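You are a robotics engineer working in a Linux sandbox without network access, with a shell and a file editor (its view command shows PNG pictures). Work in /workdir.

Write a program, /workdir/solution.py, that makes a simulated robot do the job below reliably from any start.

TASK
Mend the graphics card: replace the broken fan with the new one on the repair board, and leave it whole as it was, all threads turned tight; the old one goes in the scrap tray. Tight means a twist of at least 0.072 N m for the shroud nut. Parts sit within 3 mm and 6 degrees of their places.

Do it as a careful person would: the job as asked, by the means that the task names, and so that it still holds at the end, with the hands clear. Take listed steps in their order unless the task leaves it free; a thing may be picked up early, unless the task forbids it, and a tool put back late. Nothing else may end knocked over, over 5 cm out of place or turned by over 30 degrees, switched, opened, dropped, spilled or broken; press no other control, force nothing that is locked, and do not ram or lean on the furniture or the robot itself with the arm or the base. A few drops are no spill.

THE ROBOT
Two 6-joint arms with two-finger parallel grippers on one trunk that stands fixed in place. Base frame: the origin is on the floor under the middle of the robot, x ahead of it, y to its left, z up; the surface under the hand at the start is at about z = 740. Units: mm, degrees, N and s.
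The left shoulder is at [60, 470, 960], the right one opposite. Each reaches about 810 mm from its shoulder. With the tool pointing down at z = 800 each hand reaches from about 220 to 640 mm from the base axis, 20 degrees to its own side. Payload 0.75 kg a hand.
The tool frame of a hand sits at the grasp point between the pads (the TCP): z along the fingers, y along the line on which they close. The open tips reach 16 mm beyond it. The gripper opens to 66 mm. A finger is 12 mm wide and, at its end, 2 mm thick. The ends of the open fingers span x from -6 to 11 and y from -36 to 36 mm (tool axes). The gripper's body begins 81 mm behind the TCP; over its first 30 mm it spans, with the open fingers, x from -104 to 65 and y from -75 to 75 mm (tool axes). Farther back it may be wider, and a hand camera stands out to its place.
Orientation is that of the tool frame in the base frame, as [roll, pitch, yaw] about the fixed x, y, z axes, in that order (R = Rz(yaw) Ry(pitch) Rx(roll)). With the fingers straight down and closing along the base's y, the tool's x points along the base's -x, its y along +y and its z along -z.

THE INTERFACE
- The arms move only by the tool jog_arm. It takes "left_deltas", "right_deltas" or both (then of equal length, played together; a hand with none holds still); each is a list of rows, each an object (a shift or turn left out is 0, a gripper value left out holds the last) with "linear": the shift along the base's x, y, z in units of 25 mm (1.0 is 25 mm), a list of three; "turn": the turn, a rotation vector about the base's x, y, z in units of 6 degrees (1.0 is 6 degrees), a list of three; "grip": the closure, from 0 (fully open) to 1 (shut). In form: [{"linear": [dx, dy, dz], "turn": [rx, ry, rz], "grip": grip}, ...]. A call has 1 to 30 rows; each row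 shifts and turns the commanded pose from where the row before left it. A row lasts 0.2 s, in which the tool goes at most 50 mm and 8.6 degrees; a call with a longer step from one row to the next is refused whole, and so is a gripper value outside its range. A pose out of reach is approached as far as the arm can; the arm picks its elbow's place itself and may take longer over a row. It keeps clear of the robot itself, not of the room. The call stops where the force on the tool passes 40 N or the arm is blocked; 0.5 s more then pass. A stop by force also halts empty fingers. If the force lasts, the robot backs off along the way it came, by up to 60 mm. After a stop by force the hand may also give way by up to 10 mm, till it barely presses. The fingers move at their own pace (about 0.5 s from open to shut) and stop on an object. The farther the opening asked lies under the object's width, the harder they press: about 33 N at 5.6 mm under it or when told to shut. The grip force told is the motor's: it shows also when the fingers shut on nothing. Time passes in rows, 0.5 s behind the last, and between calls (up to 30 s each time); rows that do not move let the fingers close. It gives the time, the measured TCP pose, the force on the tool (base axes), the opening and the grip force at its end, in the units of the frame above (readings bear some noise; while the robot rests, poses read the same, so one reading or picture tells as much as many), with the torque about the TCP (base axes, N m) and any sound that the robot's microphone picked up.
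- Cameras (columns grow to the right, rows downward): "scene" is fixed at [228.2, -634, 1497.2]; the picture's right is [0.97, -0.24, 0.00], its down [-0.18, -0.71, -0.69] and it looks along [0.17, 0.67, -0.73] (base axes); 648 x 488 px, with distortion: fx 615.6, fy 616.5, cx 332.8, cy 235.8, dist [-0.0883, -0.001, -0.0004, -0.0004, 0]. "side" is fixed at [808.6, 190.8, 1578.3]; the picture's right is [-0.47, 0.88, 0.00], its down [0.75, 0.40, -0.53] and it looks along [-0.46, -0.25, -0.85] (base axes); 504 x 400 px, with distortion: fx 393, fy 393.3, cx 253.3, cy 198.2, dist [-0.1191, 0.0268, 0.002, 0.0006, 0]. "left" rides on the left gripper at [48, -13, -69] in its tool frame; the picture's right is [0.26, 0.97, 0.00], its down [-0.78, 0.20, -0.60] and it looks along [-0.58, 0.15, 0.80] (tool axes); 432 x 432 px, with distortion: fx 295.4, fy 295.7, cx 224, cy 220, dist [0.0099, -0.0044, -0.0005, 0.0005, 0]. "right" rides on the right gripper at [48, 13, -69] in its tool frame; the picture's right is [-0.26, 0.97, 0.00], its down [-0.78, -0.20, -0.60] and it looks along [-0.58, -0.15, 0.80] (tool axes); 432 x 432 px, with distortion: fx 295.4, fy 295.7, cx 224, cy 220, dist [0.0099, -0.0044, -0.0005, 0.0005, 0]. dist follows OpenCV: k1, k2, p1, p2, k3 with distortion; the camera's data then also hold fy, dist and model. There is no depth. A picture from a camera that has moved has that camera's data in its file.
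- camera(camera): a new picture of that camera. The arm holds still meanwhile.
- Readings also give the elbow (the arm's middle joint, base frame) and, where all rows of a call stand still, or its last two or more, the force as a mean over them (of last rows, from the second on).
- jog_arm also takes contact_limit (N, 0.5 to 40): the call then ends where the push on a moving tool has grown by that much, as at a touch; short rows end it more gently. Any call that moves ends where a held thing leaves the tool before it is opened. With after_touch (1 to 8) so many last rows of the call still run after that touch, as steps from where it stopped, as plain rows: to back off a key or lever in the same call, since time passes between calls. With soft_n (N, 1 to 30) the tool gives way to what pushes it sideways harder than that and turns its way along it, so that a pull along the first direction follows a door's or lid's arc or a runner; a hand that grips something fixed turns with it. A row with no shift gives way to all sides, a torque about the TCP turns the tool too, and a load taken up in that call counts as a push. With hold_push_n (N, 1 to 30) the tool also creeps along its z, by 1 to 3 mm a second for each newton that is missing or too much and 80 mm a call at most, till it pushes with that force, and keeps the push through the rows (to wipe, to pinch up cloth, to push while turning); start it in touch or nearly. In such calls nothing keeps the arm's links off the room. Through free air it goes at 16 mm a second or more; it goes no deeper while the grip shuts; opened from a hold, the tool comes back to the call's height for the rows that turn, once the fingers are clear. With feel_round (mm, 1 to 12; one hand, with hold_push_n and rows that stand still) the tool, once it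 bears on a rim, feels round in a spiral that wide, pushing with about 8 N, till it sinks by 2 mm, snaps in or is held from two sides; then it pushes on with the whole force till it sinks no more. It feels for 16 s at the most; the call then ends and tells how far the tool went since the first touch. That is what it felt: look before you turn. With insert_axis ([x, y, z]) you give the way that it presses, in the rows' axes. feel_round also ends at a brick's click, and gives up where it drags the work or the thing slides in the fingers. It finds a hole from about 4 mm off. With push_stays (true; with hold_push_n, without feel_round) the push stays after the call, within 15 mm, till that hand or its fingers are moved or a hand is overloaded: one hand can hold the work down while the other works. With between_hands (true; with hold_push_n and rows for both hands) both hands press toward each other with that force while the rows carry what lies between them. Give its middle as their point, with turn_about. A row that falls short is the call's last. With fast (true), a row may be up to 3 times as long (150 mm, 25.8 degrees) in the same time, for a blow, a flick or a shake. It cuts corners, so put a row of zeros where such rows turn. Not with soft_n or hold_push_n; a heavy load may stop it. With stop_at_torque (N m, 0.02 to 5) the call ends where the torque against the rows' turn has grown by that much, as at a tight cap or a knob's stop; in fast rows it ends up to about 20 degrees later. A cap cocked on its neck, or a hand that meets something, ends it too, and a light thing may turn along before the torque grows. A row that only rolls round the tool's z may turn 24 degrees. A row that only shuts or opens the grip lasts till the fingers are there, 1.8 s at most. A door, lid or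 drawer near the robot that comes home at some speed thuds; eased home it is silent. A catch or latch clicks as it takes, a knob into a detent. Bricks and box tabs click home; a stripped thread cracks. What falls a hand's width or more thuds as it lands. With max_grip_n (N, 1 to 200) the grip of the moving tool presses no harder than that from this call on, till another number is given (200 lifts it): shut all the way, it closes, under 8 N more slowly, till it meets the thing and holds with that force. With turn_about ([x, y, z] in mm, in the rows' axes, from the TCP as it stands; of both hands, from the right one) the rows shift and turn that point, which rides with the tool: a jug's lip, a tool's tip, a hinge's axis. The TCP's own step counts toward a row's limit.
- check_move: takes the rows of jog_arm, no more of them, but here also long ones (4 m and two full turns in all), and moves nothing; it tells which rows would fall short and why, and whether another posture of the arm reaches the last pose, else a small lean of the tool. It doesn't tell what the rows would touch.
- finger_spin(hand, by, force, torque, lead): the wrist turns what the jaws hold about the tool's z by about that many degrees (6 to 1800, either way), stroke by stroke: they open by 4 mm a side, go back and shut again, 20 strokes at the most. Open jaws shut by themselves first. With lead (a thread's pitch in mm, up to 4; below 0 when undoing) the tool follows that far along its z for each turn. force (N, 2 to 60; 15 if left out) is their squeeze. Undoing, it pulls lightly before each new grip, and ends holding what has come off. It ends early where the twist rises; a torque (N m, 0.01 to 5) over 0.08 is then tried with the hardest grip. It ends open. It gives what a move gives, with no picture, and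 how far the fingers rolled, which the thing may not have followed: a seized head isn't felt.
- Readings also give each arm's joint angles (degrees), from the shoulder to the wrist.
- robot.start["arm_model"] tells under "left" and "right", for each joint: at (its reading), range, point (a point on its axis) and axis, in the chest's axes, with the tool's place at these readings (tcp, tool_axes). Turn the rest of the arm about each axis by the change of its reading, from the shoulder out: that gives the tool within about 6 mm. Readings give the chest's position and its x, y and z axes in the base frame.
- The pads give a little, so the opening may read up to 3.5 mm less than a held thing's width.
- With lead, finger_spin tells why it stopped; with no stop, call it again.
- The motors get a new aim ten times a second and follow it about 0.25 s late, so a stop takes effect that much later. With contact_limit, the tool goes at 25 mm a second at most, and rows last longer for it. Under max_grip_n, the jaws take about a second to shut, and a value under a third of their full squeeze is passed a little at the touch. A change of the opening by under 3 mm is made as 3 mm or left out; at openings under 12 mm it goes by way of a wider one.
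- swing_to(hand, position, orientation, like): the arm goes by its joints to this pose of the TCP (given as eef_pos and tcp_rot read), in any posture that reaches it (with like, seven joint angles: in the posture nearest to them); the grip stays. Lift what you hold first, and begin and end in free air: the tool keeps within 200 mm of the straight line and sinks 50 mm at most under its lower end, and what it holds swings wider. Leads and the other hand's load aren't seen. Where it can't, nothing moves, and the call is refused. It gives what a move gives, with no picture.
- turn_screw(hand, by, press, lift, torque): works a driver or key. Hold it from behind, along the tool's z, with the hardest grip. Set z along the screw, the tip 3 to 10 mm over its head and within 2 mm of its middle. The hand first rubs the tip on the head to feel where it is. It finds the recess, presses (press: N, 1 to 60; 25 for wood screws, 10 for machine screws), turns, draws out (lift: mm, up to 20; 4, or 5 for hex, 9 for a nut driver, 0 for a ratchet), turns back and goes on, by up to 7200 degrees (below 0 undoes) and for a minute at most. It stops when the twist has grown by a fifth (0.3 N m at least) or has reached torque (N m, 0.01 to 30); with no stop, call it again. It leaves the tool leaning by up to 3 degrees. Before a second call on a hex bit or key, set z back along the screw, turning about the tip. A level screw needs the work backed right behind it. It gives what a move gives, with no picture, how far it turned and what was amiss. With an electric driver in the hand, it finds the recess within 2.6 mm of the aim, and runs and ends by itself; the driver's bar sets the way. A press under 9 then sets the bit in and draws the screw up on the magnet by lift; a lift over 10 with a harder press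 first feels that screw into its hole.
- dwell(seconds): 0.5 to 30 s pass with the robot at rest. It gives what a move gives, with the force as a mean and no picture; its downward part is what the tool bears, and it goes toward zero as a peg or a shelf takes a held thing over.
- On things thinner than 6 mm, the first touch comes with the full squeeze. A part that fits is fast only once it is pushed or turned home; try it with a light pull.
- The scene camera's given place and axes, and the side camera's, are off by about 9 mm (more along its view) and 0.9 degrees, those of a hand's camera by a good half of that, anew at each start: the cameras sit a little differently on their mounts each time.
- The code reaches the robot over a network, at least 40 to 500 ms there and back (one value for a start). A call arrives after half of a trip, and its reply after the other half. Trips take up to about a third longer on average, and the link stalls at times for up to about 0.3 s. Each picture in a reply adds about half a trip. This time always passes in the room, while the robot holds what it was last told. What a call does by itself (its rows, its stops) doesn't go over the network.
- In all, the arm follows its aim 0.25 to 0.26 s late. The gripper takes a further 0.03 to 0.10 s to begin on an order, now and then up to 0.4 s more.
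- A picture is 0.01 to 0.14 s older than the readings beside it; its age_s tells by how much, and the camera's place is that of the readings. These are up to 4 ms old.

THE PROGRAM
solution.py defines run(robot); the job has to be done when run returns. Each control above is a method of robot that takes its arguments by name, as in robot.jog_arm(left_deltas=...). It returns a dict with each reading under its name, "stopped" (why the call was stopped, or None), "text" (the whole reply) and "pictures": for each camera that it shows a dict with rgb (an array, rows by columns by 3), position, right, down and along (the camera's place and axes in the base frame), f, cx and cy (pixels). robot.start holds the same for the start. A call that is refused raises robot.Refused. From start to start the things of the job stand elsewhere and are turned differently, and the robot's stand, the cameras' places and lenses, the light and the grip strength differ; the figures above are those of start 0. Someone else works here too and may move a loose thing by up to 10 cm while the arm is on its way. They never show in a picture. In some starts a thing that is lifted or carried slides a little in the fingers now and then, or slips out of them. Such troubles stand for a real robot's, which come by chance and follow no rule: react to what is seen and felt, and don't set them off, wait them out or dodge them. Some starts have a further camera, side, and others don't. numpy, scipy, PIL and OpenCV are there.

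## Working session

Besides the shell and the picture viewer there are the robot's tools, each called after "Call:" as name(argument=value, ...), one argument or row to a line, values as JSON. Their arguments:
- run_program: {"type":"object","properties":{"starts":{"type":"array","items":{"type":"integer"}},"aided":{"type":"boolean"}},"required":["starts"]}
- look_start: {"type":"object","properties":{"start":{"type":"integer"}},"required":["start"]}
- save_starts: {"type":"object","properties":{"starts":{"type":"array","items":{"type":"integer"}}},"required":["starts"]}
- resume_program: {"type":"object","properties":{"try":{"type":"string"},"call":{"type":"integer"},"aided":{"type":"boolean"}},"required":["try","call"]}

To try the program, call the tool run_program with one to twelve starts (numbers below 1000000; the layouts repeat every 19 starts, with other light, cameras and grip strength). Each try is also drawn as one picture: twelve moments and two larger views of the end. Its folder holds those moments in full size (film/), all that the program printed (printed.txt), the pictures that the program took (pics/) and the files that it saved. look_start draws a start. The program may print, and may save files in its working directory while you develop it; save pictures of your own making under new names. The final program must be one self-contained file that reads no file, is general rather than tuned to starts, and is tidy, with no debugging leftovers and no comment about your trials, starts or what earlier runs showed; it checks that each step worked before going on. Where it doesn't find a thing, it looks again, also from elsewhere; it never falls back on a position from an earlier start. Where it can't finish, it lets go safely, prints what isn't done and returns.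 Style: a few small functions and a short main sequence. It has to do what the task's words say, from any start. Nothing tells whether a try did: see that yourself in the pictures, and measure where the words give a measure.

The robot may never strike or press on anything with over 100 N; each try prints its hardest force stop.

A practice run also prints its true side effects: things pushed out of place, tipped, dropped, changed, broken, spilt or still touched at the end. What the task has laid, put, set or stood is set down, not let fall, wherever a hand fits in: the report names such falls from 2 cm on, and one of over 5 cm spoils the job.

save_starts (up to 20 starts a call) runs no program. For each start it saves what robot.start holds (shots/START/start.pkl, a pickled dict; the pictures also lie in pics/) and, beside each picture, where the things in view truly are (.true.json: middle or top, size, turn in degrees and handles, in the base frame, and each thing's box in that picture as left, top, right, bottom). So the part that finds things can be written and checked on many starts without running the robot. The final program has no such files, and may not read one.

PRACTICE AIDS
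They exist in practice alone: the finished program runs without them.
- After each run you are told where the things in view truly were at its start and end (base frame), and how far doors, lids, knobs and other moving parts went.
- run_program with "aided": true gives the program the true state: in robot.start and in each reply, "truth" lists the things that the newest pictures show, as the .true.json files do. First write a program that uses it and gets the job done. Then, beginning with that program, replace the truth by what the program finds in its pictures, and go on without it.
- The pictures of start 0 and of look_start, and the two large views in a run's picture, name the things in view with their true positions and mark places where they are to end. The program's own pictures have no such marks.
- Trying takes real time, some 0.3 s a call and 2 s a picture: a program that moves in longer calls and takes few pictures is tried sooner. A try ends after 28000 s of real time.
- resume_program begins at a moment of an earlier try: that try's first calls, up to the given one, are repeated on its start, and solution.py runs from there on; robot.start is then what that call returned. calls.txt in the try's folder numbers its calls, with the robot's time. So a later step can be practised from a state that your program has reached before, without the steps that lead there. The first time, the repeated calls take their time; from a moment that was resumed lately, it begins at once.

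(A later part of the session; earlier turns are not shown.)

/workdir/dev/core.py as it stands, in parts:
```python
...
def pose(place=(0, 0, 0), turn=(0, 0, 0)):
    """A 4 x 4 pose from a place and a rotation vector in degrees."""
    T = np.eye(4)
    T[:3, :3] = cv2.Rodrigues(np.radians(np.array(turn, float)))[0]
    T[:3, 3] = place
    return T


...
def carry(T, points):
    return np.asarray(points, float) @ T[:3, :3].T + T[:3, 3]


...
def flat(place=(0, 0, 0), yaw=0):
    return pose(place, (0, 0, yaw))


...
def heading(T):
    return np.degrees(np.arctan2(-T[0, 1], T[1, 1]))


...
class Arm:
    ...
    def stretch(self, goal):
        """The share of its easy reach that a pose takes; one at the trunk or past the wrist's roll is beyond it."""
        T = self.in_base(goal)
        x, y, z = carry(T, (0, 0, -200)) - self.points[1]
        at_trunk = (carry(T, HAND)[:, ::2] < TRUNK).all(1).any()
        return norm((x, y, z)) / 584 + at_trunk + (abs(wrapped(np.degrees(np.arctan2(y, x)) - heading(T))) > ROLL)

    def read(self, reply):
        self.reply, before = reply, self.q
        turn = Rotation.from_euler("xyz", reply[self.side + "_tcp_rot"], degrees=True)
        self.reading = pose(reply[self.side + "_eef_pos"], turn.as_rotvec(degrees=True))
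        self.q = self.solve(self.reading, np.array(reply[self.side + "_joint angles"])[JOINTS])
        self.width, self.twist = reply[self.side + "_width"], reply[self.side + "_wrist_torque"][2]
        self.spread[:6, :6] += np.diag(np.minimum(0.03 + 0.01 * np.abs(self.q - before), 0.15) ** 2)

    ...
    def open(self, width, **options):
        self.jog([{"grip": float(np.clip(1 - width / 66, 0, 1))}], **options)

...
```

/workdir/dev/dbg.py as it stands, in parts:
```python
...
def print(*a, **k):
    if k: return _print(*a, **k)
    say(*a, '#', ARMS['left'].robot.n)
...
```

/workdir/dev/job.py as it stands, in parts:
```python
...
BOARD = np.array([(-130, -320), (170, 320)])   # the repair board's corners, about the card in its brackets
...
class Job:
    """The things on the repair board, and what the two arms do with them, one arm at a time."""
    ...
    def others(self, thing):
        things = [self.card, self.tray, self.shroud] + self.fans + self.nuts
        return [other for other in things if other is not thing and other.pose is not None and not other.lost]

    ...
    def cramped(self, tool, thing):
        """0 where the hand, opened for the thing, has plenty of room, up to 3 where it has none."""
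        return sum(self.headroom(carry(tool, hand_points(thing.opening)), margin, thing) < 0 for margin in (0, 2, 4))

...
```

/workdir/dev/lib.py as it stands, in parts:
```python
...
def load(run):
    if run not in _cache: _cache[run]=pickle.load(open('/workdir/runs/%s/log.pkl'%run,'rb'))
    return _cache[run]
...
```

```bash
cd /workdir; sed -n 338,352p dev/core.py; cat dev/dbg.py; cat dev/mk.sh; ls dev; ls runs | tail -20
```

```text
            plan = cv2.remap(picture.layers[layer], pixels.astype(np.float32).reshape(*xs.shape, 2), None, 1)
            slope = np.array(np.gradient(cv2.GaussianBlur(plan, (0, 0), 1.3))[::-1])
            slope *= picture.shows(pixels).reshape(xs.shape) / (norm(slope, axis=0) + 3)
            for score, yaw in zip(scores, yaws):
                turned = flat(yaw=yaw)
                columns, rows, _ = np.round(carry(turned, outline[:, :3]) + 85).astype(int).T
                for part, out in zip(slope, carry(turned, outline[:, 6:]).T):
                    kernel = np.zeros((171, 171), np.float32)
                    np.add.at(kernel, (rows, columns), -out)
                    score += cv2.filter2D(part, -1, kernel, borderType=cv2.BORDER_CONSTANT)
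        best = scores.max(0)
        for _ in range(4):
            cell = np.unravel_index(best.argmax(), best.shape)
            yield flat((xs[cell], ys[cell], level), wrapped(yaws[scores[:, cell[0], cell[1]].argmax()], self.symmetry))
            best[np.hypot(xs - xs[cell], ys - ys[cell]) < self.size[0] / 2] = 0


# ======================= DEV ONLY
import pickle, time, traceback, copy
np.set_printoptions(precision=2, suppress=True, linewidth=200)
LOG = []; STATE = []; GOS = []; SNAP = {}; ARMS = {}; JOB = []
VERBOSE = globals().get('VERBOSE', False); RESUME = globals().get('RESUME', None); STOP = globals().get('STOP', 99)
_lines = open('log.txt', 'w')
def note(*a):
    print(*a, file=_lines); _lines.flush()
_print = print
def say(*a):
    _print(*a); note(*a)
class Proxy:
    def __init__(s, robot):
        s._r = robot; s.start = robot.start; s.Refused = robot.Refused; s.n = 0; s.last = robot.start; s.truth = {}; s.t = 0; LOG.append(('start', {}, robot.start))
        s.now = robot.start
        if RESUME: s.start = pickle.load(open('/workdir/runs/%s/snap.pkl' % RESUME[0], 'rb'))[RESUME[-1]][1]
    def __getattr__(s, name):
        def f(**k):
            r = getattr(s._r, name)(**k); s.n += 1; LOG.append((name, k, r)); s.last = r; s.t = r.get('time') or s.t
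            extra = [l[:160] for l in r['text'].split('\n') if not l.startswith(('time', 'left_', 'right_', 'chest', 'taken', 'left joints allow', 'right joints allow', 'stops so far'))]
            if extra and name != 'check_move': note('  #', s.n, name, {a: b for a, b in k.items() if 'deltas' not in a and a not in ('position', 'orientation', 'like')}, extra)
            return r
        return f
_init = Arm.__init__
def init(s, *a, **k):
    _init(s, *a, **k); ARMS[s.side] = s
Arm.__init__ = init
THINGS = {}
_tinit = Thing.__init__
def tinit(s, *a, **k):
    _tinit(s, *a, **k); THINGS[s.name] = s
Thing.__init__ = tinit
def checkpoint(name):
    r = ARMS['left'].robot
    arms = {k: copy.deepcopy({a: (b.name if a == 'load' and b else b) for a, b in A.__dict__.items() if a != 'robot'}) for k, A in ARMS.items()}
    SNAP[name] = (r.n, r.start, arms, JOB[0].arm.side, {k: copy.deepcopy((t.pose, t.seat, t.lost)) for k, t in THINGS.items()})
    pickle.dump(SNAP, open('snap.pkl', 'wb'))
def restore(run, name):
    n, start, arms, side, things = pickle.load(open('/workdir/runs/%s/snap.pkl' % run, 'rb'))[name]
    robot = ARMS['left'].robot
    robot.n = n; robot.start = start; LOG[0] = ('start', {}, start); LOG.extend([('old', {}, {})] * n)
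    for k, d in arms.items():
        A = ARMS[k]; A.__dict__.update(d)
        if A.load: A.load = THINGS[A.load]
    for k, v in things.items(): THINGS[k].pose, THINGS[k].seat, THINGS[k].lost = v
    JOB[0].arm = ARMS[side]
def tr(name):
    name = {'new fan': 'fan', 'good fan': 'fan', 'shroud': 'fan shroud'}.get(name, 'shroud nut' if 'nut' in name else name)
    return [(*[int(v) for v in t['centre']], int(t['yaw']), t['tilt']) for t in ARMS['left'].robot.last.get('truth', []) if t['name'] == name and 'centre' in t]
def six(T): return np.r_[T[:3, 3], turn_of(T)]
def st(A, tag, name=None):
    name = name or (A.load.name if A.load else '')
    note(tag, A.side, '#', A.robot.n, 'load' if A.load else 'tool', six(A.held) if A.load else A.tool[:3, 3], 'roll %.1f' % A.rolled, 'w', A.width, 'z %.1f' % A.reading[2, 3], 'F', A.reply[A.side + '_ft_force'], A.reply[A.side + '_wrist_torque'][2], tr(name))
_go = Arm.go; MISS = []
def go(s, goal, *a, **k):
    n = s.robot.n; MISS.clear(); r = _go(s, goal, *a, **k)
    if VERBOSE or s.robot.n - n > 7: note('  go', s.side, goal[:3, 3], a, 'calls', s.robot.n - n, 'miss', gap(goal, s.tool), '#', s.robot.n)
    GOS.append((s.robot.n - n, a, k, gap(goal, s.tool), list(MISS), s.robot.n)); return r
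Arm.go = go
_steer = Arm.steer
def steer(s, goal, step=30, free=True):
    _steer(s, goal, step, free); MISS.append(gap(goal, s.tool))
    if not free: st(s, 'pressed')
Arm.steer = steer
_roll = Arm.roll_to
def roll(s, *a, **k):
    r = _roll(s, *a, **k)
    if s.width < 20: st(s, 'rolled', 'nut')
    return r
Arm.roll_to = roll
_pic = Arm.picture
def pic(s, *a, **k):
    STATE.append(dict(n=s.robot.n + 1, side=s.side, q=s.q.copy(), errors=s.errors.copy(), spread=s.spread.copy(), mount=s.mount.copy(), tool=s.tool, width=s.width, load=s.load and s.load.name, grasp=s.grasp, fits=[], things={k: t.pose for k, t in THINGS.items()}))
    p = _pic(s, *a, **k); p.n = s.robot.n
    cv2.imwrite('n%04d.jpg' % p.n, p.rgb[:, :, ::-1]); return p
Arm.picture = pic
_fit = fit
LASTFIT = []
def fit(*a, **k):
    r = _fit(*a, **k); LASTFIT.append(r[2:]); return r
_loc = Arm.locate
def loc(s, p, marks, *a, **k):
    T = s.tool; LASTFIT.clear(); r = _loc(s, p, marks, *a, **k)
    note('  locate', s.side, '#', s.robot.n, r, '%d %.2f' % max(LASTFIT), len(LASTFIT), 'jump', gap(s.tool, T)); STATE[-1]['located'] = s.tool; STATE[-1]['marks'] = [m.name for m in marks]; return r
Arm.locate = loc
_refit = Thing.refit
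def refit(s, p, view, start, spread, *a, **k):
    T, share = _refit(s, p, view, start, spread, *a, **k); held = any(A.load is s for A in ARMS.values())
    if share > 0.45 or held or max(spread) != 3 or spread[2] != 3: note('  held ' if held else '  refit', s.name, '#', getattr(p, 'n', ARMS['left'].robot.n), '%.2f' % share, 'by', six(inv(start) @ T), *(() if held else ('at', T[:3, 3])), tr(s.name))
    if STATE: STATE[-1]['fits'].append((s.name, view @ T, share))
    return T, share
Thing.refit = refit
_choose = Job.choose
def choose(s, thing, goals, most):
    r = _choose(s, thing, goals, most); note('  choose', thing.name, most, r and (r[0].side, *r[1:], 'cramped', s.cramped(thing.pose @ r[0].grip(thing, *r[1:]), thing))); return r
Job.choose = choose
_spot = Job.free_spot
def spot(s, thing, holds):
    r = _spot(s, thing, holds); note('  spot', thing.name, r[:2, 3]); return r
Job.free_spot = spot
_persist = Job.persist
COUNT = [0]
def persist(s, step, *things):
    JOB[:] = [s]; i = COUNT[0]; COUNT[0] += 1
    if RESUME and i < RESUME[1]: return True
    if RESUME and i == RESUME[1]:
        restore(RESUME[0], RESUME[2] if len(RESUME) > 2 else RESUME[1])
        if 'AFTER' in globals(): AFTER(s)
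    if i >= STOP: return True
    checkpoint(i); note('STEP', i, step.__name__, *[t.name for t in things], '#', s.robot.n, 't', s.robot.t, 'cpu %.0f' % time.process_time())
    return _persist(s, step, *things)
Job.persist = persist
def print(*a, **k):
    if k: return _print(*a, **k)
    say(*a, '#', ARMS['left'].robot.n)
_run = run
def run(robot):
    t = time.time(); c = time.process_time()
    try: _run(Proxy(robot))
    except Exception: say(traceback.format_exc())
    note('real %.0f cpu %.1f' % (time.time() - t, time.process_time() - c))
    pickle.dump((LOG, STATE), open('log.pkl', 'wb')); pickle.dump(GOS, open('gos.pkl', 'wb'))
#!/bin/bash
# usage: mk.sh ["RESUME=('020_start9',3)" ...]
cd /workdir; (cat dev/core.py dev/job.py; for a in "$@"; do echo "$a"; done; cat dev/dbg.py) > solution.py; python3 -m py_compile solution.py && python3 -m pyflakes solution.py 2>/dev/null | head
an1.py
arm0.py
base.py
calls.py
core.py
core_v1.py
core_v2.py
core_v3.py
core_v4.py
core_v5.py
crop.py
dbg.py
exp1.py
exp2.py
exp3.py
exp3lib.py
exp4.py
exp5.py
exp6.py
exp7.py
fing.pkl
fit004.pkl
job.py
job_v3.py
job_v4.py
job_v5.py
joints.py
lags.pkl
lib.py
mk.sh
mont.py
mount004.pkl
nuts.pkl
o.png
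ov.py
plot.py
show.py
t1.py
t10.py
t11.py
t12.py
t13.py
t14.py
t15.py
t2.py
t20.py
t21.py
t22.py
t23.py
t24.py
t25.py
t26.py
t27.py
t28.py
t3.py
t30.py
t31.py
t32.py
t33.py
t34.py
t35.py
t36.py
t37.py
t38.py
t4.py
t5.py
t6.py
t7.py
t8.py
t9.py
vis0.py
025_start11
026_start11
027_start11
028_start11
029_start11
030_start11
031_start11
032_start11
033_start100
033_start102
033_start11
033_start110
033_start112
033_start113
033_start114
033_start115
033_start116
033_start117
033_start118
033_start4
```

```bash
cd /workdir; cat runs/033_start11/log.txt | cut -c1-220 | tail -80
```

```text
  refit new fan # 38 0.92 by [-0.04 -1.16 -1.92  1.24  0.2   0.87] at [ 19.06 206.84  -1.92] [(336, 174, 754, -84, 0), (293, -59, 780, -90, 0)]
  refit new fan # 40 0.97 by [ 4.47 -1.05  1.47 -0.7  -0.2   0.31] at [ 23.62 206.22  -0.49] [(336, 174, 754, -84, 0), (293, -59, 780, -90, 0)]
STEP 2 take_off left nut # 40 t 52.6 cpu 20
  locate left # 43 True 108 0.96 1 jump [ 3.4  -0.52  0.22 -0.04  0.05  0.02]
  locate left # 47 True 90 0.92 1 jump [ 0.58 -0.04  0.07  0.13  0.17  0.04]
rolled left # 54 tool [-0.12 69.13 63.59] roll -164.8 w 14.4 z 811.6 F [-1.0, 2.5, 8.0] 0.01 [(293, 41, 800, -119, 0), (293, -97, 799, -90, 0)]
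rolled left # 61 tool [-0.07 68.42 63.64] roll -164.4 w 14.4 z 811.6 F [-1.2, 2.5, 4.8] 0.05 [(293, 41, 801, -149, 0), (293, -97, 799, -90, 0)]
rolled left # 68 tool [-0.26 69.62 63.7 ] roll -164.4 w 14.4 z 811.7 F [-2.4, 4.0, 6.8] 0.01 [(293, 41, 801, -179, 0), (293, -97, 799, -90, 0)]
rolled left # 75 tool [-0.17 68.42 64.4 ] roll -164.2 w 14.4 z 812.4 F [1.0, -1.0, 5.3] 0.06 [(293, 41, 802, 151, 0), (293, -97, 799, -90, 0)]
rolled left # 82 tool [-0.53 68.88 64.92] roll -164.8 w 14.4 z 812.9 F [-3.6, 6.5, -0.2] 0.02 [(293, 41, 802, 121, 0), (293, -97, 799, -90, 0)]
rolled left # 89 tool [ 0.02 68.33 66.46] roll -164.4 w 14.4 z 814.4 F [-0.4, 2.0, 3.0] 0.0 [(293, 41, 803, 90, 0), (293, -97, 799, -90, 0)]
rolled left # 96 tool [ 0.29 68.97 67.74] roll -164.9 w 14.4 z 815.7 F [-1.2, 4.0, -0.9] 0.03 [(293, 41, 803, 61, 1), (293, -97, 799, -90, 0)]
rolled left # 103 tool [-0.08 68.32 67.34] roll 36.5 w 14.4 z 815.3 F [-0.6, 1.6, 0.8] 0.04 [(293, 42, 804, -171, 0), (293, -97, 799, -90, 0)]
rolled left # 104 tool [ 0.01 68.33 67.33] roll 36.0 w 14.4 z 815.3 F [2.2, -3.3, -0.8] 0.03 [(293, 42, 804, -170, 0), (293, -97, 799, -90, 0)]
  held  left nut # 106 0.63 by [ 0.24  0.93 -0.88  1.66  0.02  0.  ] [(294, 41, 814, -170, 0), (293, -97, 799, -90, 0)]
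  refit shroud # 106 0.72 by [ 0.33  0.06 -0.17 -0.19 -0.   -0.1 ] at [ 0.33  0.06 27.83] [(293, -28, 783, -90, 0)]
  spot left nut [75. 70.]
  held  left nut # 108 0.74 by [ 0.09 -0.18 -0.4   0.15  0.12  0.  ] [(294, 41, 820, -169, 1), (293, -97, 799, -90, 0)]
  locate left # 108 True 65 0.96 1 jump [-0.53 -0.12  0.2   0.04  0.06  0.12]
  held  left nut # 115 0.55 by [-0.04 -0.25  0.34 -1.09 -0.07  0.  ] [(368, 38, 792, -170, 2), (293, -97, 799, -90, 0)]
  locate left # 115 False 4 0.80 7 jump [0. 0. 0. 0. 0. 0.]
  held  left nut # 117 0.55 by [ 0.1  -0.05 -0.01 -0.31 -0.03  0.  ] [(368, 36, 769, -170, 1), (293, -97, 799, -90, 0)]
  locate left # 117 False 0 0.00 7 jump [0. 0. 0. 0. 0. 0.]
pressed left # 118 load [74.69 69.37 -0.97  0.2   0.11 -0.27] roll 43.3 w 14.4 z 769.7 F [-6.6, 9.9, 5.9] -0.01 [(368, 36, 758, -170, 0), (293, -97, 799, -90, 0)]
  locate left # 122 False 0 0.00 7 jump [0. 0. 0. 0. 0. 0.]
  refit left nut # 122 0.69 by [-0.24  0.17 -1.05 -0.4  -0.77  0.  ] at [74.44 69.54 -2.02] [(367, 37, 758, -170, 0), (293, -97, 799, -90, 0)]
STEP 3 take_off right nut # 124 t 175.9 cpu 22
  locate right # 129 True 109 0.96 1 jump [-0.7  -0.55  0.16 -0.07  0.04  0.08]
  locate right # 131 True 102 0.95 1 jump [-0.09 -0.2  -0.08 -0.09  0.03 -0.01]
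rolled right # 138 tool [  0.2  -69.3   64.24] roll -164.3 w 14.4 z 811.0 F [-1.4, -2.3, 7.9] -0.12 [(367, 37, 758, -170, 0), (293, -97, 800, -121, 0)]
rolled right # 146 tool [ -0.24 -69.55  64.5 ] roll -164.4 w 14.4 z 811.2 F [-0.5, -0.6, 4.4] -0.04 [(367, 37, 758, -170, 0), (293, -97, 801, -151, 0)]
rolled right # 153 tool [  0.19 -69.17  64.46] roll -164.7 w 14.4 z 811.2 F [-1.5, -3.3, 3.0] -0.01 [(367, 37, 758, -170, 0), (293, -97, 801, 179, 0)]
rolled right # 161 tool [  0.48 -68.9   65.44] roll -164.7 w 14.4 z 812.2 F [0.5, 0.3, 4.9] 0.03 [(367, 37, 758, -170, 0), (293, -97, 802, 148, 0)]
rolled right # 168 tool [  0.25 -69.27  66.17] roll -164.8 w 14.4 z 812.9 F [-0.3, -1.1, 3.8] 0.03 [(367, 37, 758, -170, 0), (293, -97, 802, 118, 0)]
rolled right # 175 tool [  0.05 -69.08  65.87] roll -164.2 w 14.4 z 812.6 F [-0.1, -0.1, 4.9] -0.01 [(367, 37, 758, -170, 0), (293, -97, 803, 87, 0)]
rolled right # 183 tool [ -0.14 -69.7   65.97] roll -164.9 w 14.4 z 812.7 F [-0.5, -0.3, 0.6] -0.03 [(367, 37, 758, -170, 0), (293, -97, 803, 57, 0)]
rolled right # 190 tool [ -0.24 -70.35  66.19] roll -29.0 w 14.4 z 812.9 F [0.7, 0.3, 3.6] -0.02 [(367, 37, 758, -170, 0), (293, -97, 803, -108, 0)]
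rolled right # 191 tool [ -0.45 -70.24  66.11] roll -30.3 w 14.4 z 812.8 F [-1.3, -1.3, 2.8] 0.06 [(367, 37, 758, -170, 0), (293, -97, 803, -107, 1)]
  held  right nut # 193 0.57 by [ 0.1   0.18  0.24 -1.74  0.    0.  ] [(367, 37, 758, -170, 0), (293, -97, 812, -107, 0)]
  refit shroud # 193 0.71 by [-0.08 -0.53 -0.44  0.03 -0.02 -0.01] at [-0.08 -0.53 27.56] [(293, -28, 783, -90, 0)]
  spot right nut [ 75. -70.]
  held  right nut # 195 0.59 by [ 0.05  0.03  0.09  0.01  0.09 -0.  ] [(367, 37, 758, -170, 0), (292, -98, 820, -107, 2)]
  locate right # 195 True 64 0.98 1 jump [-0.05  0.68 -0.11  0.05 -0.02  0.02]
  held  right nut # 202 0.57 by [ 0.12  0.02 -0.18  0.09  0.08  0.  ] [(367, 37, 758, -170, 0), (368, -101, 791, -108, 2)]
  locate right # 202 False 1 0.50 7 jump [0. 0. 0. 0. 0. 0.]
  held  right nut # 204 0.57 by [ 0.    0.11 -0.    0.22 -0.06 -0.  ] [(367, 37, 758, -170, 0), (367, -102, 767, -107, 2)]
  locate right # 204 False 0 0.00 7 jump [0. 0. 0. 0. 0. 0.]
pressed right # 205 load [ 76.72 -69.05  -1.21  -0.14  -0.3    0.47] roll -38.4 w 14.4 z 767.5 F [-5.6, -7.7, 4.0] -0.02 [(367, 37, 758, -170, 0), (369, -100, 758, -107, 1)]
  locate right # 209 False 0 0.00 7 jump [0. 0. 0. 0. 0. 0.]
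  refit right nut # 209 0.69 by [ 0.02 -0.09 -0.9  -0.43  0.25  0.  ] at [ 76.75 -69.14  -2.11] [(367, 37, 758, -170, 0), (369, -100, 758, -107, 0)]
STEP 4 take_off shroud # 211 t 305.2 cpu 25
  choose shroud 32 ('right', 0, 0, 0, 'cramped', np.int64(0))
  locate right # 214 True 139 1.00 1 jump [ 2.12  0.82  0.1   0.1  -0.08  0.02]
  refit shroud # 214 1.00 by [-0.01 -0.02  0.02  0.    0.04 -0.  ] at [-0.01 -0.02 28.02] [(293, -28, 783, -90, 0)]
  locate right # 216 True 146 0.99 1 jump [ 0.41 -0.34  0.15 -0.06  0.13  0.02]
  refit shroud # 216 0.99 by [ 0.01  0.02 -0.02  0.03 -0.05 -0.04] at [ 0. -0. 28.] [(293, -28, 783, -90, 0)]
  locate right # 220 True 128 0.96 1 jump [ 0.02 -0.09 -0.01 -0.06  0.01 -0.07]
  refit shroud # 220 0.97 by [-0.01 -0.06  0.01  0.09  0.11  0.05] at [-0.01 -0.06 28.01] [(293, -28, 783, -90, 0)]
  held  shroud # 222 0.99 by [-0.9  -0.11  0.11 -0.09  0.07 -0.24] [(292, -28, 783, -90, 0)]
no room for the shroud # 223
no room for the shroud # 223
no room for the shroud # 223
no room for the shroud # 223
no room for the shroud # 223
no room for the shroud # 223
not done: take off shroud # 223
STEP 5 recover # 223 t 316.6 cpu 25
no room for the shroud # 223
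no room for the shroud # 223
no room for the shroud # 223
no room for the shroud # 223
no room for the shroud # 223
no room for the shroud # 223
not done: scrap broken fan # 223
not done: install new fan # 223
not done: install shroud # 223
not done: fasten left nut # 223
not done: fasten right nut # 223
STEP 6 withdraw # 223 t 316.6 cpu 25
real 426 cpu 25.0
```

```bash
cd /workdir; cat dev/lib.py; cat > dev/t40.py <<'EOF'
import sys; sys.path.insert(0,'/workdir/dev')
from lib import *
EOF
cat dev/show.py; cat dev/t35.py
```

```text
import pickle, sys, os
exec(open('/workdir/dev/core.py').read())
np.set_printoptions(precision=2, suppress=True, linewidth=200)
_cache={}
def load(run):
    if run not in _cache: _cache[run]=pickle.load(open('/workdir/runs/%s/log.pkl'%run,'rb'))
    return _cache[run]
def shot(run,n):
    LOG,STATE=load(run); s=[x for x in STATE if x['n']==n][0]
    p=Picture(LOG[n][2]['pictures'][s['side']])
    for b in finger_bodies(s['width']): p.hide(inv(s['mount']),b)
    p.s=s; p.T=s.get('located',s['tool']); p.view=inv(p.T@s['mount']); p.truth=LOG[n][2].get('truth'); p.name='%s/%d'%(run[:3],n)
    return p
def rect(p,view,z,x0,x1,y0,y1,sc=8,grid=10):
    xs=np.arange(x0,x1,1/sc); ys=np.arange(y1,y0,-1/sc); X,Y=np.meshgrid(xs,ys)
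    px=p.project(carry(view,np.c_[X.ravel(),Y.ravel(),np.full(X.size,z)])).astype(np.float32).reshape(*X.shape,2)
    im=cv2.remap(p.rgb,px[...,0],px[...,1],cv2.INTER_CUBIC); im=(255*(im/255.)**0.7).astype(np.uint8); o=im.copy()
    if grid:
        for x in range(int(np.ceil(x0/grid))*grid,int(x1),grid):
            cv2.line(o,(int((x-x0)*sc),0),(int((x-x0)*sc),o.shape[0]),(255,0,255),1); cv2.putText(im,str(x),(int((x-x0)*sc)+2,12),0,0.4,(255,0,255))
        for y in range(int(np.ceil(y0/grid))*grid,int(y1),grid):
            cv2.line(o,(0,int((y1-y)*sc)),(o.shape[1],int((y1-y)*sc)),(255,0,255),1); cv2.putText(im,str(y),(2,int((y1-y)*sc)-2),0,0.4,(255,0,255))
    return cv2.addWeighted(im,0.65,o,0.35,0)
def overlay(p,items,sc=3,reach=2.5,gamma=0.7):
    im=cv2.resize((255*(p.rgb/255.)**gamma).astype(np.uint8),None,fx=sc,fy=sc,interpolation=cv2.INTER_CUBIC)
    for view,shape in items:
        f=p.match(view,shape,reach); m=p.miss(view,f); px=p.project(carry(view,f[:,:3]))
        for (u,v),e in zip((px+0.5)*sc-0.5,m):
            cv2.circle(im,(int(round(u)),int(round(v))),1 if sc<3 else 2,(0,255,0) if abs(e)<1 else (255,0,0) if np.isnan(e) else (255,255,0),-1)
    cv2.putText(im,getattr(p,'name',''),(4,14),0,0.5,(255,0,255))
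    return im
def save(ims,out='a.png',cols=3):
    h=max(i.shape[0] for i in ims); w=max(i.shape[1] for i in ims); W=np.zeros((h*((len(ims)+cols-1)//cols),w*min(cols,len(ims)),3),np.uint8)
    for k,i in enumerate(ims): W[(k//cols)*h:(k//cols)*h+i.shape[0],(k%cols)*w:(k%cols)*w+i.shape[1]]=i
    cv2.imwrite(out,W[:,:,::-1])
exec(open('/workdir/dev/lib.py').read())
SH={'shroud':Shroud,'card':Card,'scrap tray':Tray,'broken fan':BrokenFan,'toppled nut':ToppledNut}
def shp(n): return (SH.get(n) or (Nut if 'nut' in n else Fan))(n).shape
run=[d for d in sorted(os.listdir('runs')) if d.startswith(sys.argv[1])][0]; ims=[]
sc=int(os.environ.get('SC',2))
for n in sys.argv[2:]:
    p=shot(run,int(n)); s=p.s; items=[(V,shp(nm)) for nm,V,_ in s['fits'][-1:]]
    items+=[(p.view@s['things'][m],shp(m)) for m in s.get('marks',[])]
    ims.append(overlay(p,items,sc,gamma=0.8))
    if sc==2 and len(sys.argv)>6: ims[-1]=cv2.resize(ims[-1],(648,648),interpolation=cv2.INTER_AREA)
save(ims,'a.png',3 if len(ims)>4 else 2)
exec(open('/workdir/dev/lib.py').read())
run,a,b=sys.argv[1],int(sys.argv[2]),int(sys.argv[3])
LOG,STATE=load(run); S={s['n']:s for s in STATE}
np.set_printoptions(precision=1)
last=np.zeros(3)
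for n in range(a,b+1):
    name,k,r=LOG[n]
    if name=='camera': side=k['camera']
    else: side='left' if 'left_deltas' in k or k.get('hand')=='left' else 'right'
    p=np.array(r.get(side+'_eef_pos',[0,0,0]))
    if name!='camera':
        rows=k.get(side+'_deltas',[]); lin=sum((np.array(x.get('linear',[0,0,0]))*25 for x in rows),np.zeros(3))
        if len(sys.argv)>4: print(n,side[0],len(rows),lin,'->',p,'F',r[side+'_ft_force'],'w',r[side+'_width'],r[side+'_grasp_force'])
        last=p; continue
    nuts=[t for t in r['truth'] if t['name']=='shroud nut' and 'centre' in t]
    if not nuts: continue
    t=min(nuts,key=lambda t:norm(np.array(t['centre'])-last)); c=np.array(t['centre'])
    sh=[u for u in r['truth'] if u['name']=='fan shroud' and 'centre' in u]
    s=S[n]; held=(s.get('located',s['tool'])@s['grasp'])[:3,3] if s['load'] else 0
    print(n,'   PIC tool-nut',last-c,'tilt',t['tilt'],'true',c-np.array(sh[0]['centre'])+(0,0,25) if sh else '', 'believed',held,'grasp',s['grasp'][:3,3] if s['load'] else '',['%.2f'%f[2] for f in s['fits']])
```

```bash
cd /workdir; cat > dev/snaplib.py <<'EOF'
exec(open('/workdir/dev/lib.py').read())
exec(open('/workdir/dev/job.py').read())
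class R:
    class Refused(Exception): pass
def job_at(run,step):
    n,start,arms,side,things=pickle.load(open('/workdir/runs/%s/snap.pkl'%run,'rb'))[step]
    r=R(); r.start=start; job=Job(r)
    T={t.name:t for t in [job.card,job.tray,job.shroud,job.toppled]+job.fans+job.nuts}
    for A in job.arms:
        A.__dict__.update(arms[A.side])
        if A.load: A.load=T[A.load]
        if A.side==side: job.arm=A
    for k,v in things.items(): T[k].pose,T[k].seat,T[k].lost=v
    return job
EOF
cat > dev/t40.py <<'EOF'
exec(open('/workdir/dev/snaplib.py').read())
job=job_at('033_start11',5); thing=job.shroud; arm=job.arm
for o in job.others(thing): print(o.name,o.pose[:3,3],heading(o.pose))
thing.pose=arm.held; turn=flat(yaw=heading(arm.held)); grip=turn@inv(arm.grasp)
places = np.mgrid[BOARD[0, 0]:BOARD[1, 0]:5, BOARD[0, 1]:BOARD[1, 1]:5].reshape(2, -1).T
half = (thing.corners @ thing.pose[:3, :3].T)[:, :2].max(0)
free = ((places - half > BOARD[0] + 5) & (places + half < BOARD[1] - 5)).all(1)
for other in job.others(thing):
    corners = carry(other.pose, other.corners)[:, :2]
    free &= ((places + half + 22 < corners.min(0)) | (places - half - 22 > corners.max(0))).any(1)
for p in places[free][::4]:
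    s=flat((*p,0)); print(p,'%.2f'%arm.stretch(s@grip),job.cramped(s@grip,thing),end=' | ')
EOF
python3 dev/t40.py
```

```text
card [0. 0. 0.] -0.0
scrap tray [  68.28 -233.65   -0.37] -0.11112963360541325
good fan [  0. -31.  26.] -0.0
broken fan [ 0. 31. 26.] -0.0
new fan [ 23.62 206.22  -0.49] 6.183797922893996
left nut [74.44 69.54 -2.02] -0.27019150934479735
right nut [ 76.75 -69.14  -2.11] 0.47152621433956543
[ -95 -235] 1.42 0 | [ -95 -215] 1.45 0 | [ -95 -195] 1.48 0 | [ -95 -175] 1.51 0 | [ -95 -155] 1.55 0 | [ -95 -135] 1.58 0 | [ -95 -115] 1.61 0 | [-95 -95] 1.64 0 | [-95 -75] 1.67 0 | [-95 -55] 1.71 0 | [-95 -35] 1.74 0 | [-95 -15] 1.77 0 | [-95   5] 1.80 0 | [-95  25] 1.84 0 | [-95  45] 1.87 0 | [-95  65] 1.90 0 | [-95  85] 1.94 0 | [-95 105] 1.97 0 | [-95 125] 2.00 0 | [-95 145] 2.04 0 | [-95 165] 2.07 0 | [-95 185] 2.10 0 | [-95 205] 2.14 0 | [-95 225] 2.17 0 | [ -90 -230] 1.43 0 | [ -90 -210] 1.46 0 | [-90 205] 2.14 0 | [-90 225] 2.17 0 | [ -85 -230] 1.44 0 | [ -85 -210] 1.47 0 | [-85 205] 2.14 0 | [-85 225] 2.18 0 | [ -80 -230] 1.44 0 | [ -80 -210] 1.47 0 | [-80 205] 2.14 0 | [-80 225] 2.18 0 | [ -75 -230] 1.45 0 | [ -75 -210] 1.48 0 | [-75 205] 2.15 0 | [-75 225] 2.18 0 | [ -70 -230] 1.45 0 | [ -70 -210] 1.48 0 | [-70 205] 2.15 0 | [-70 225] 2.18 0 | [ -65 -230] 1.46 0 | [ -65 -210] 1.49 0 | [-65 205] 2.15 0 | [-65 225] 2.18 0 | [ -60 -230] 1.46 0 | [ -60 -210] 1.49 0 | [-60 205] 2.15 0 | [-60 225] 2.18 0 | [ -55 -230] 1.47 0 | [ -55 -210] 1.50 0 | [ -50 -230] 1.47 0 | [ -50 -210] 1.50 0 | [ -45 -230] 1.48 0 | [ -45 -210] 1.51 0 | [ -40 -230] 1.48 0 | [ -40 -210] 1.51 0 | [105 185] 1.22 0 | [105 205] 1.25 0 | [105 225] 1.28 0 | [110 185] 1.22 0 | [110 205] 1.25 0 | [110 225] 1.28 0 | [115 185] 1.23 0 | [115 205] 1.26 0 | [115 225] 1.29 0 | [120 185] 1.23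 0 | [120 205] 1.26 0 | [120 225] 1.29 0 | [125 185] 1.23 0 | [125 205] 1.26 0 | [125 225] 1.29 0 | [130 185] 1.24 0 | [130 205] 1.27 0 | [130 225] 1.30 0 | [135  45] 1.04 0 | [135  65] 1.07 0 | [135  85] 1.10 0 | [135 105] 1.12 0 | [135 125] 1.15 0 | [135 145] 1.18 0 | [135 165] 1.21 0 | [135 185] 1.24 0 | [135 205] 1.27 0 | [135 225] 1.30 0 | 
```

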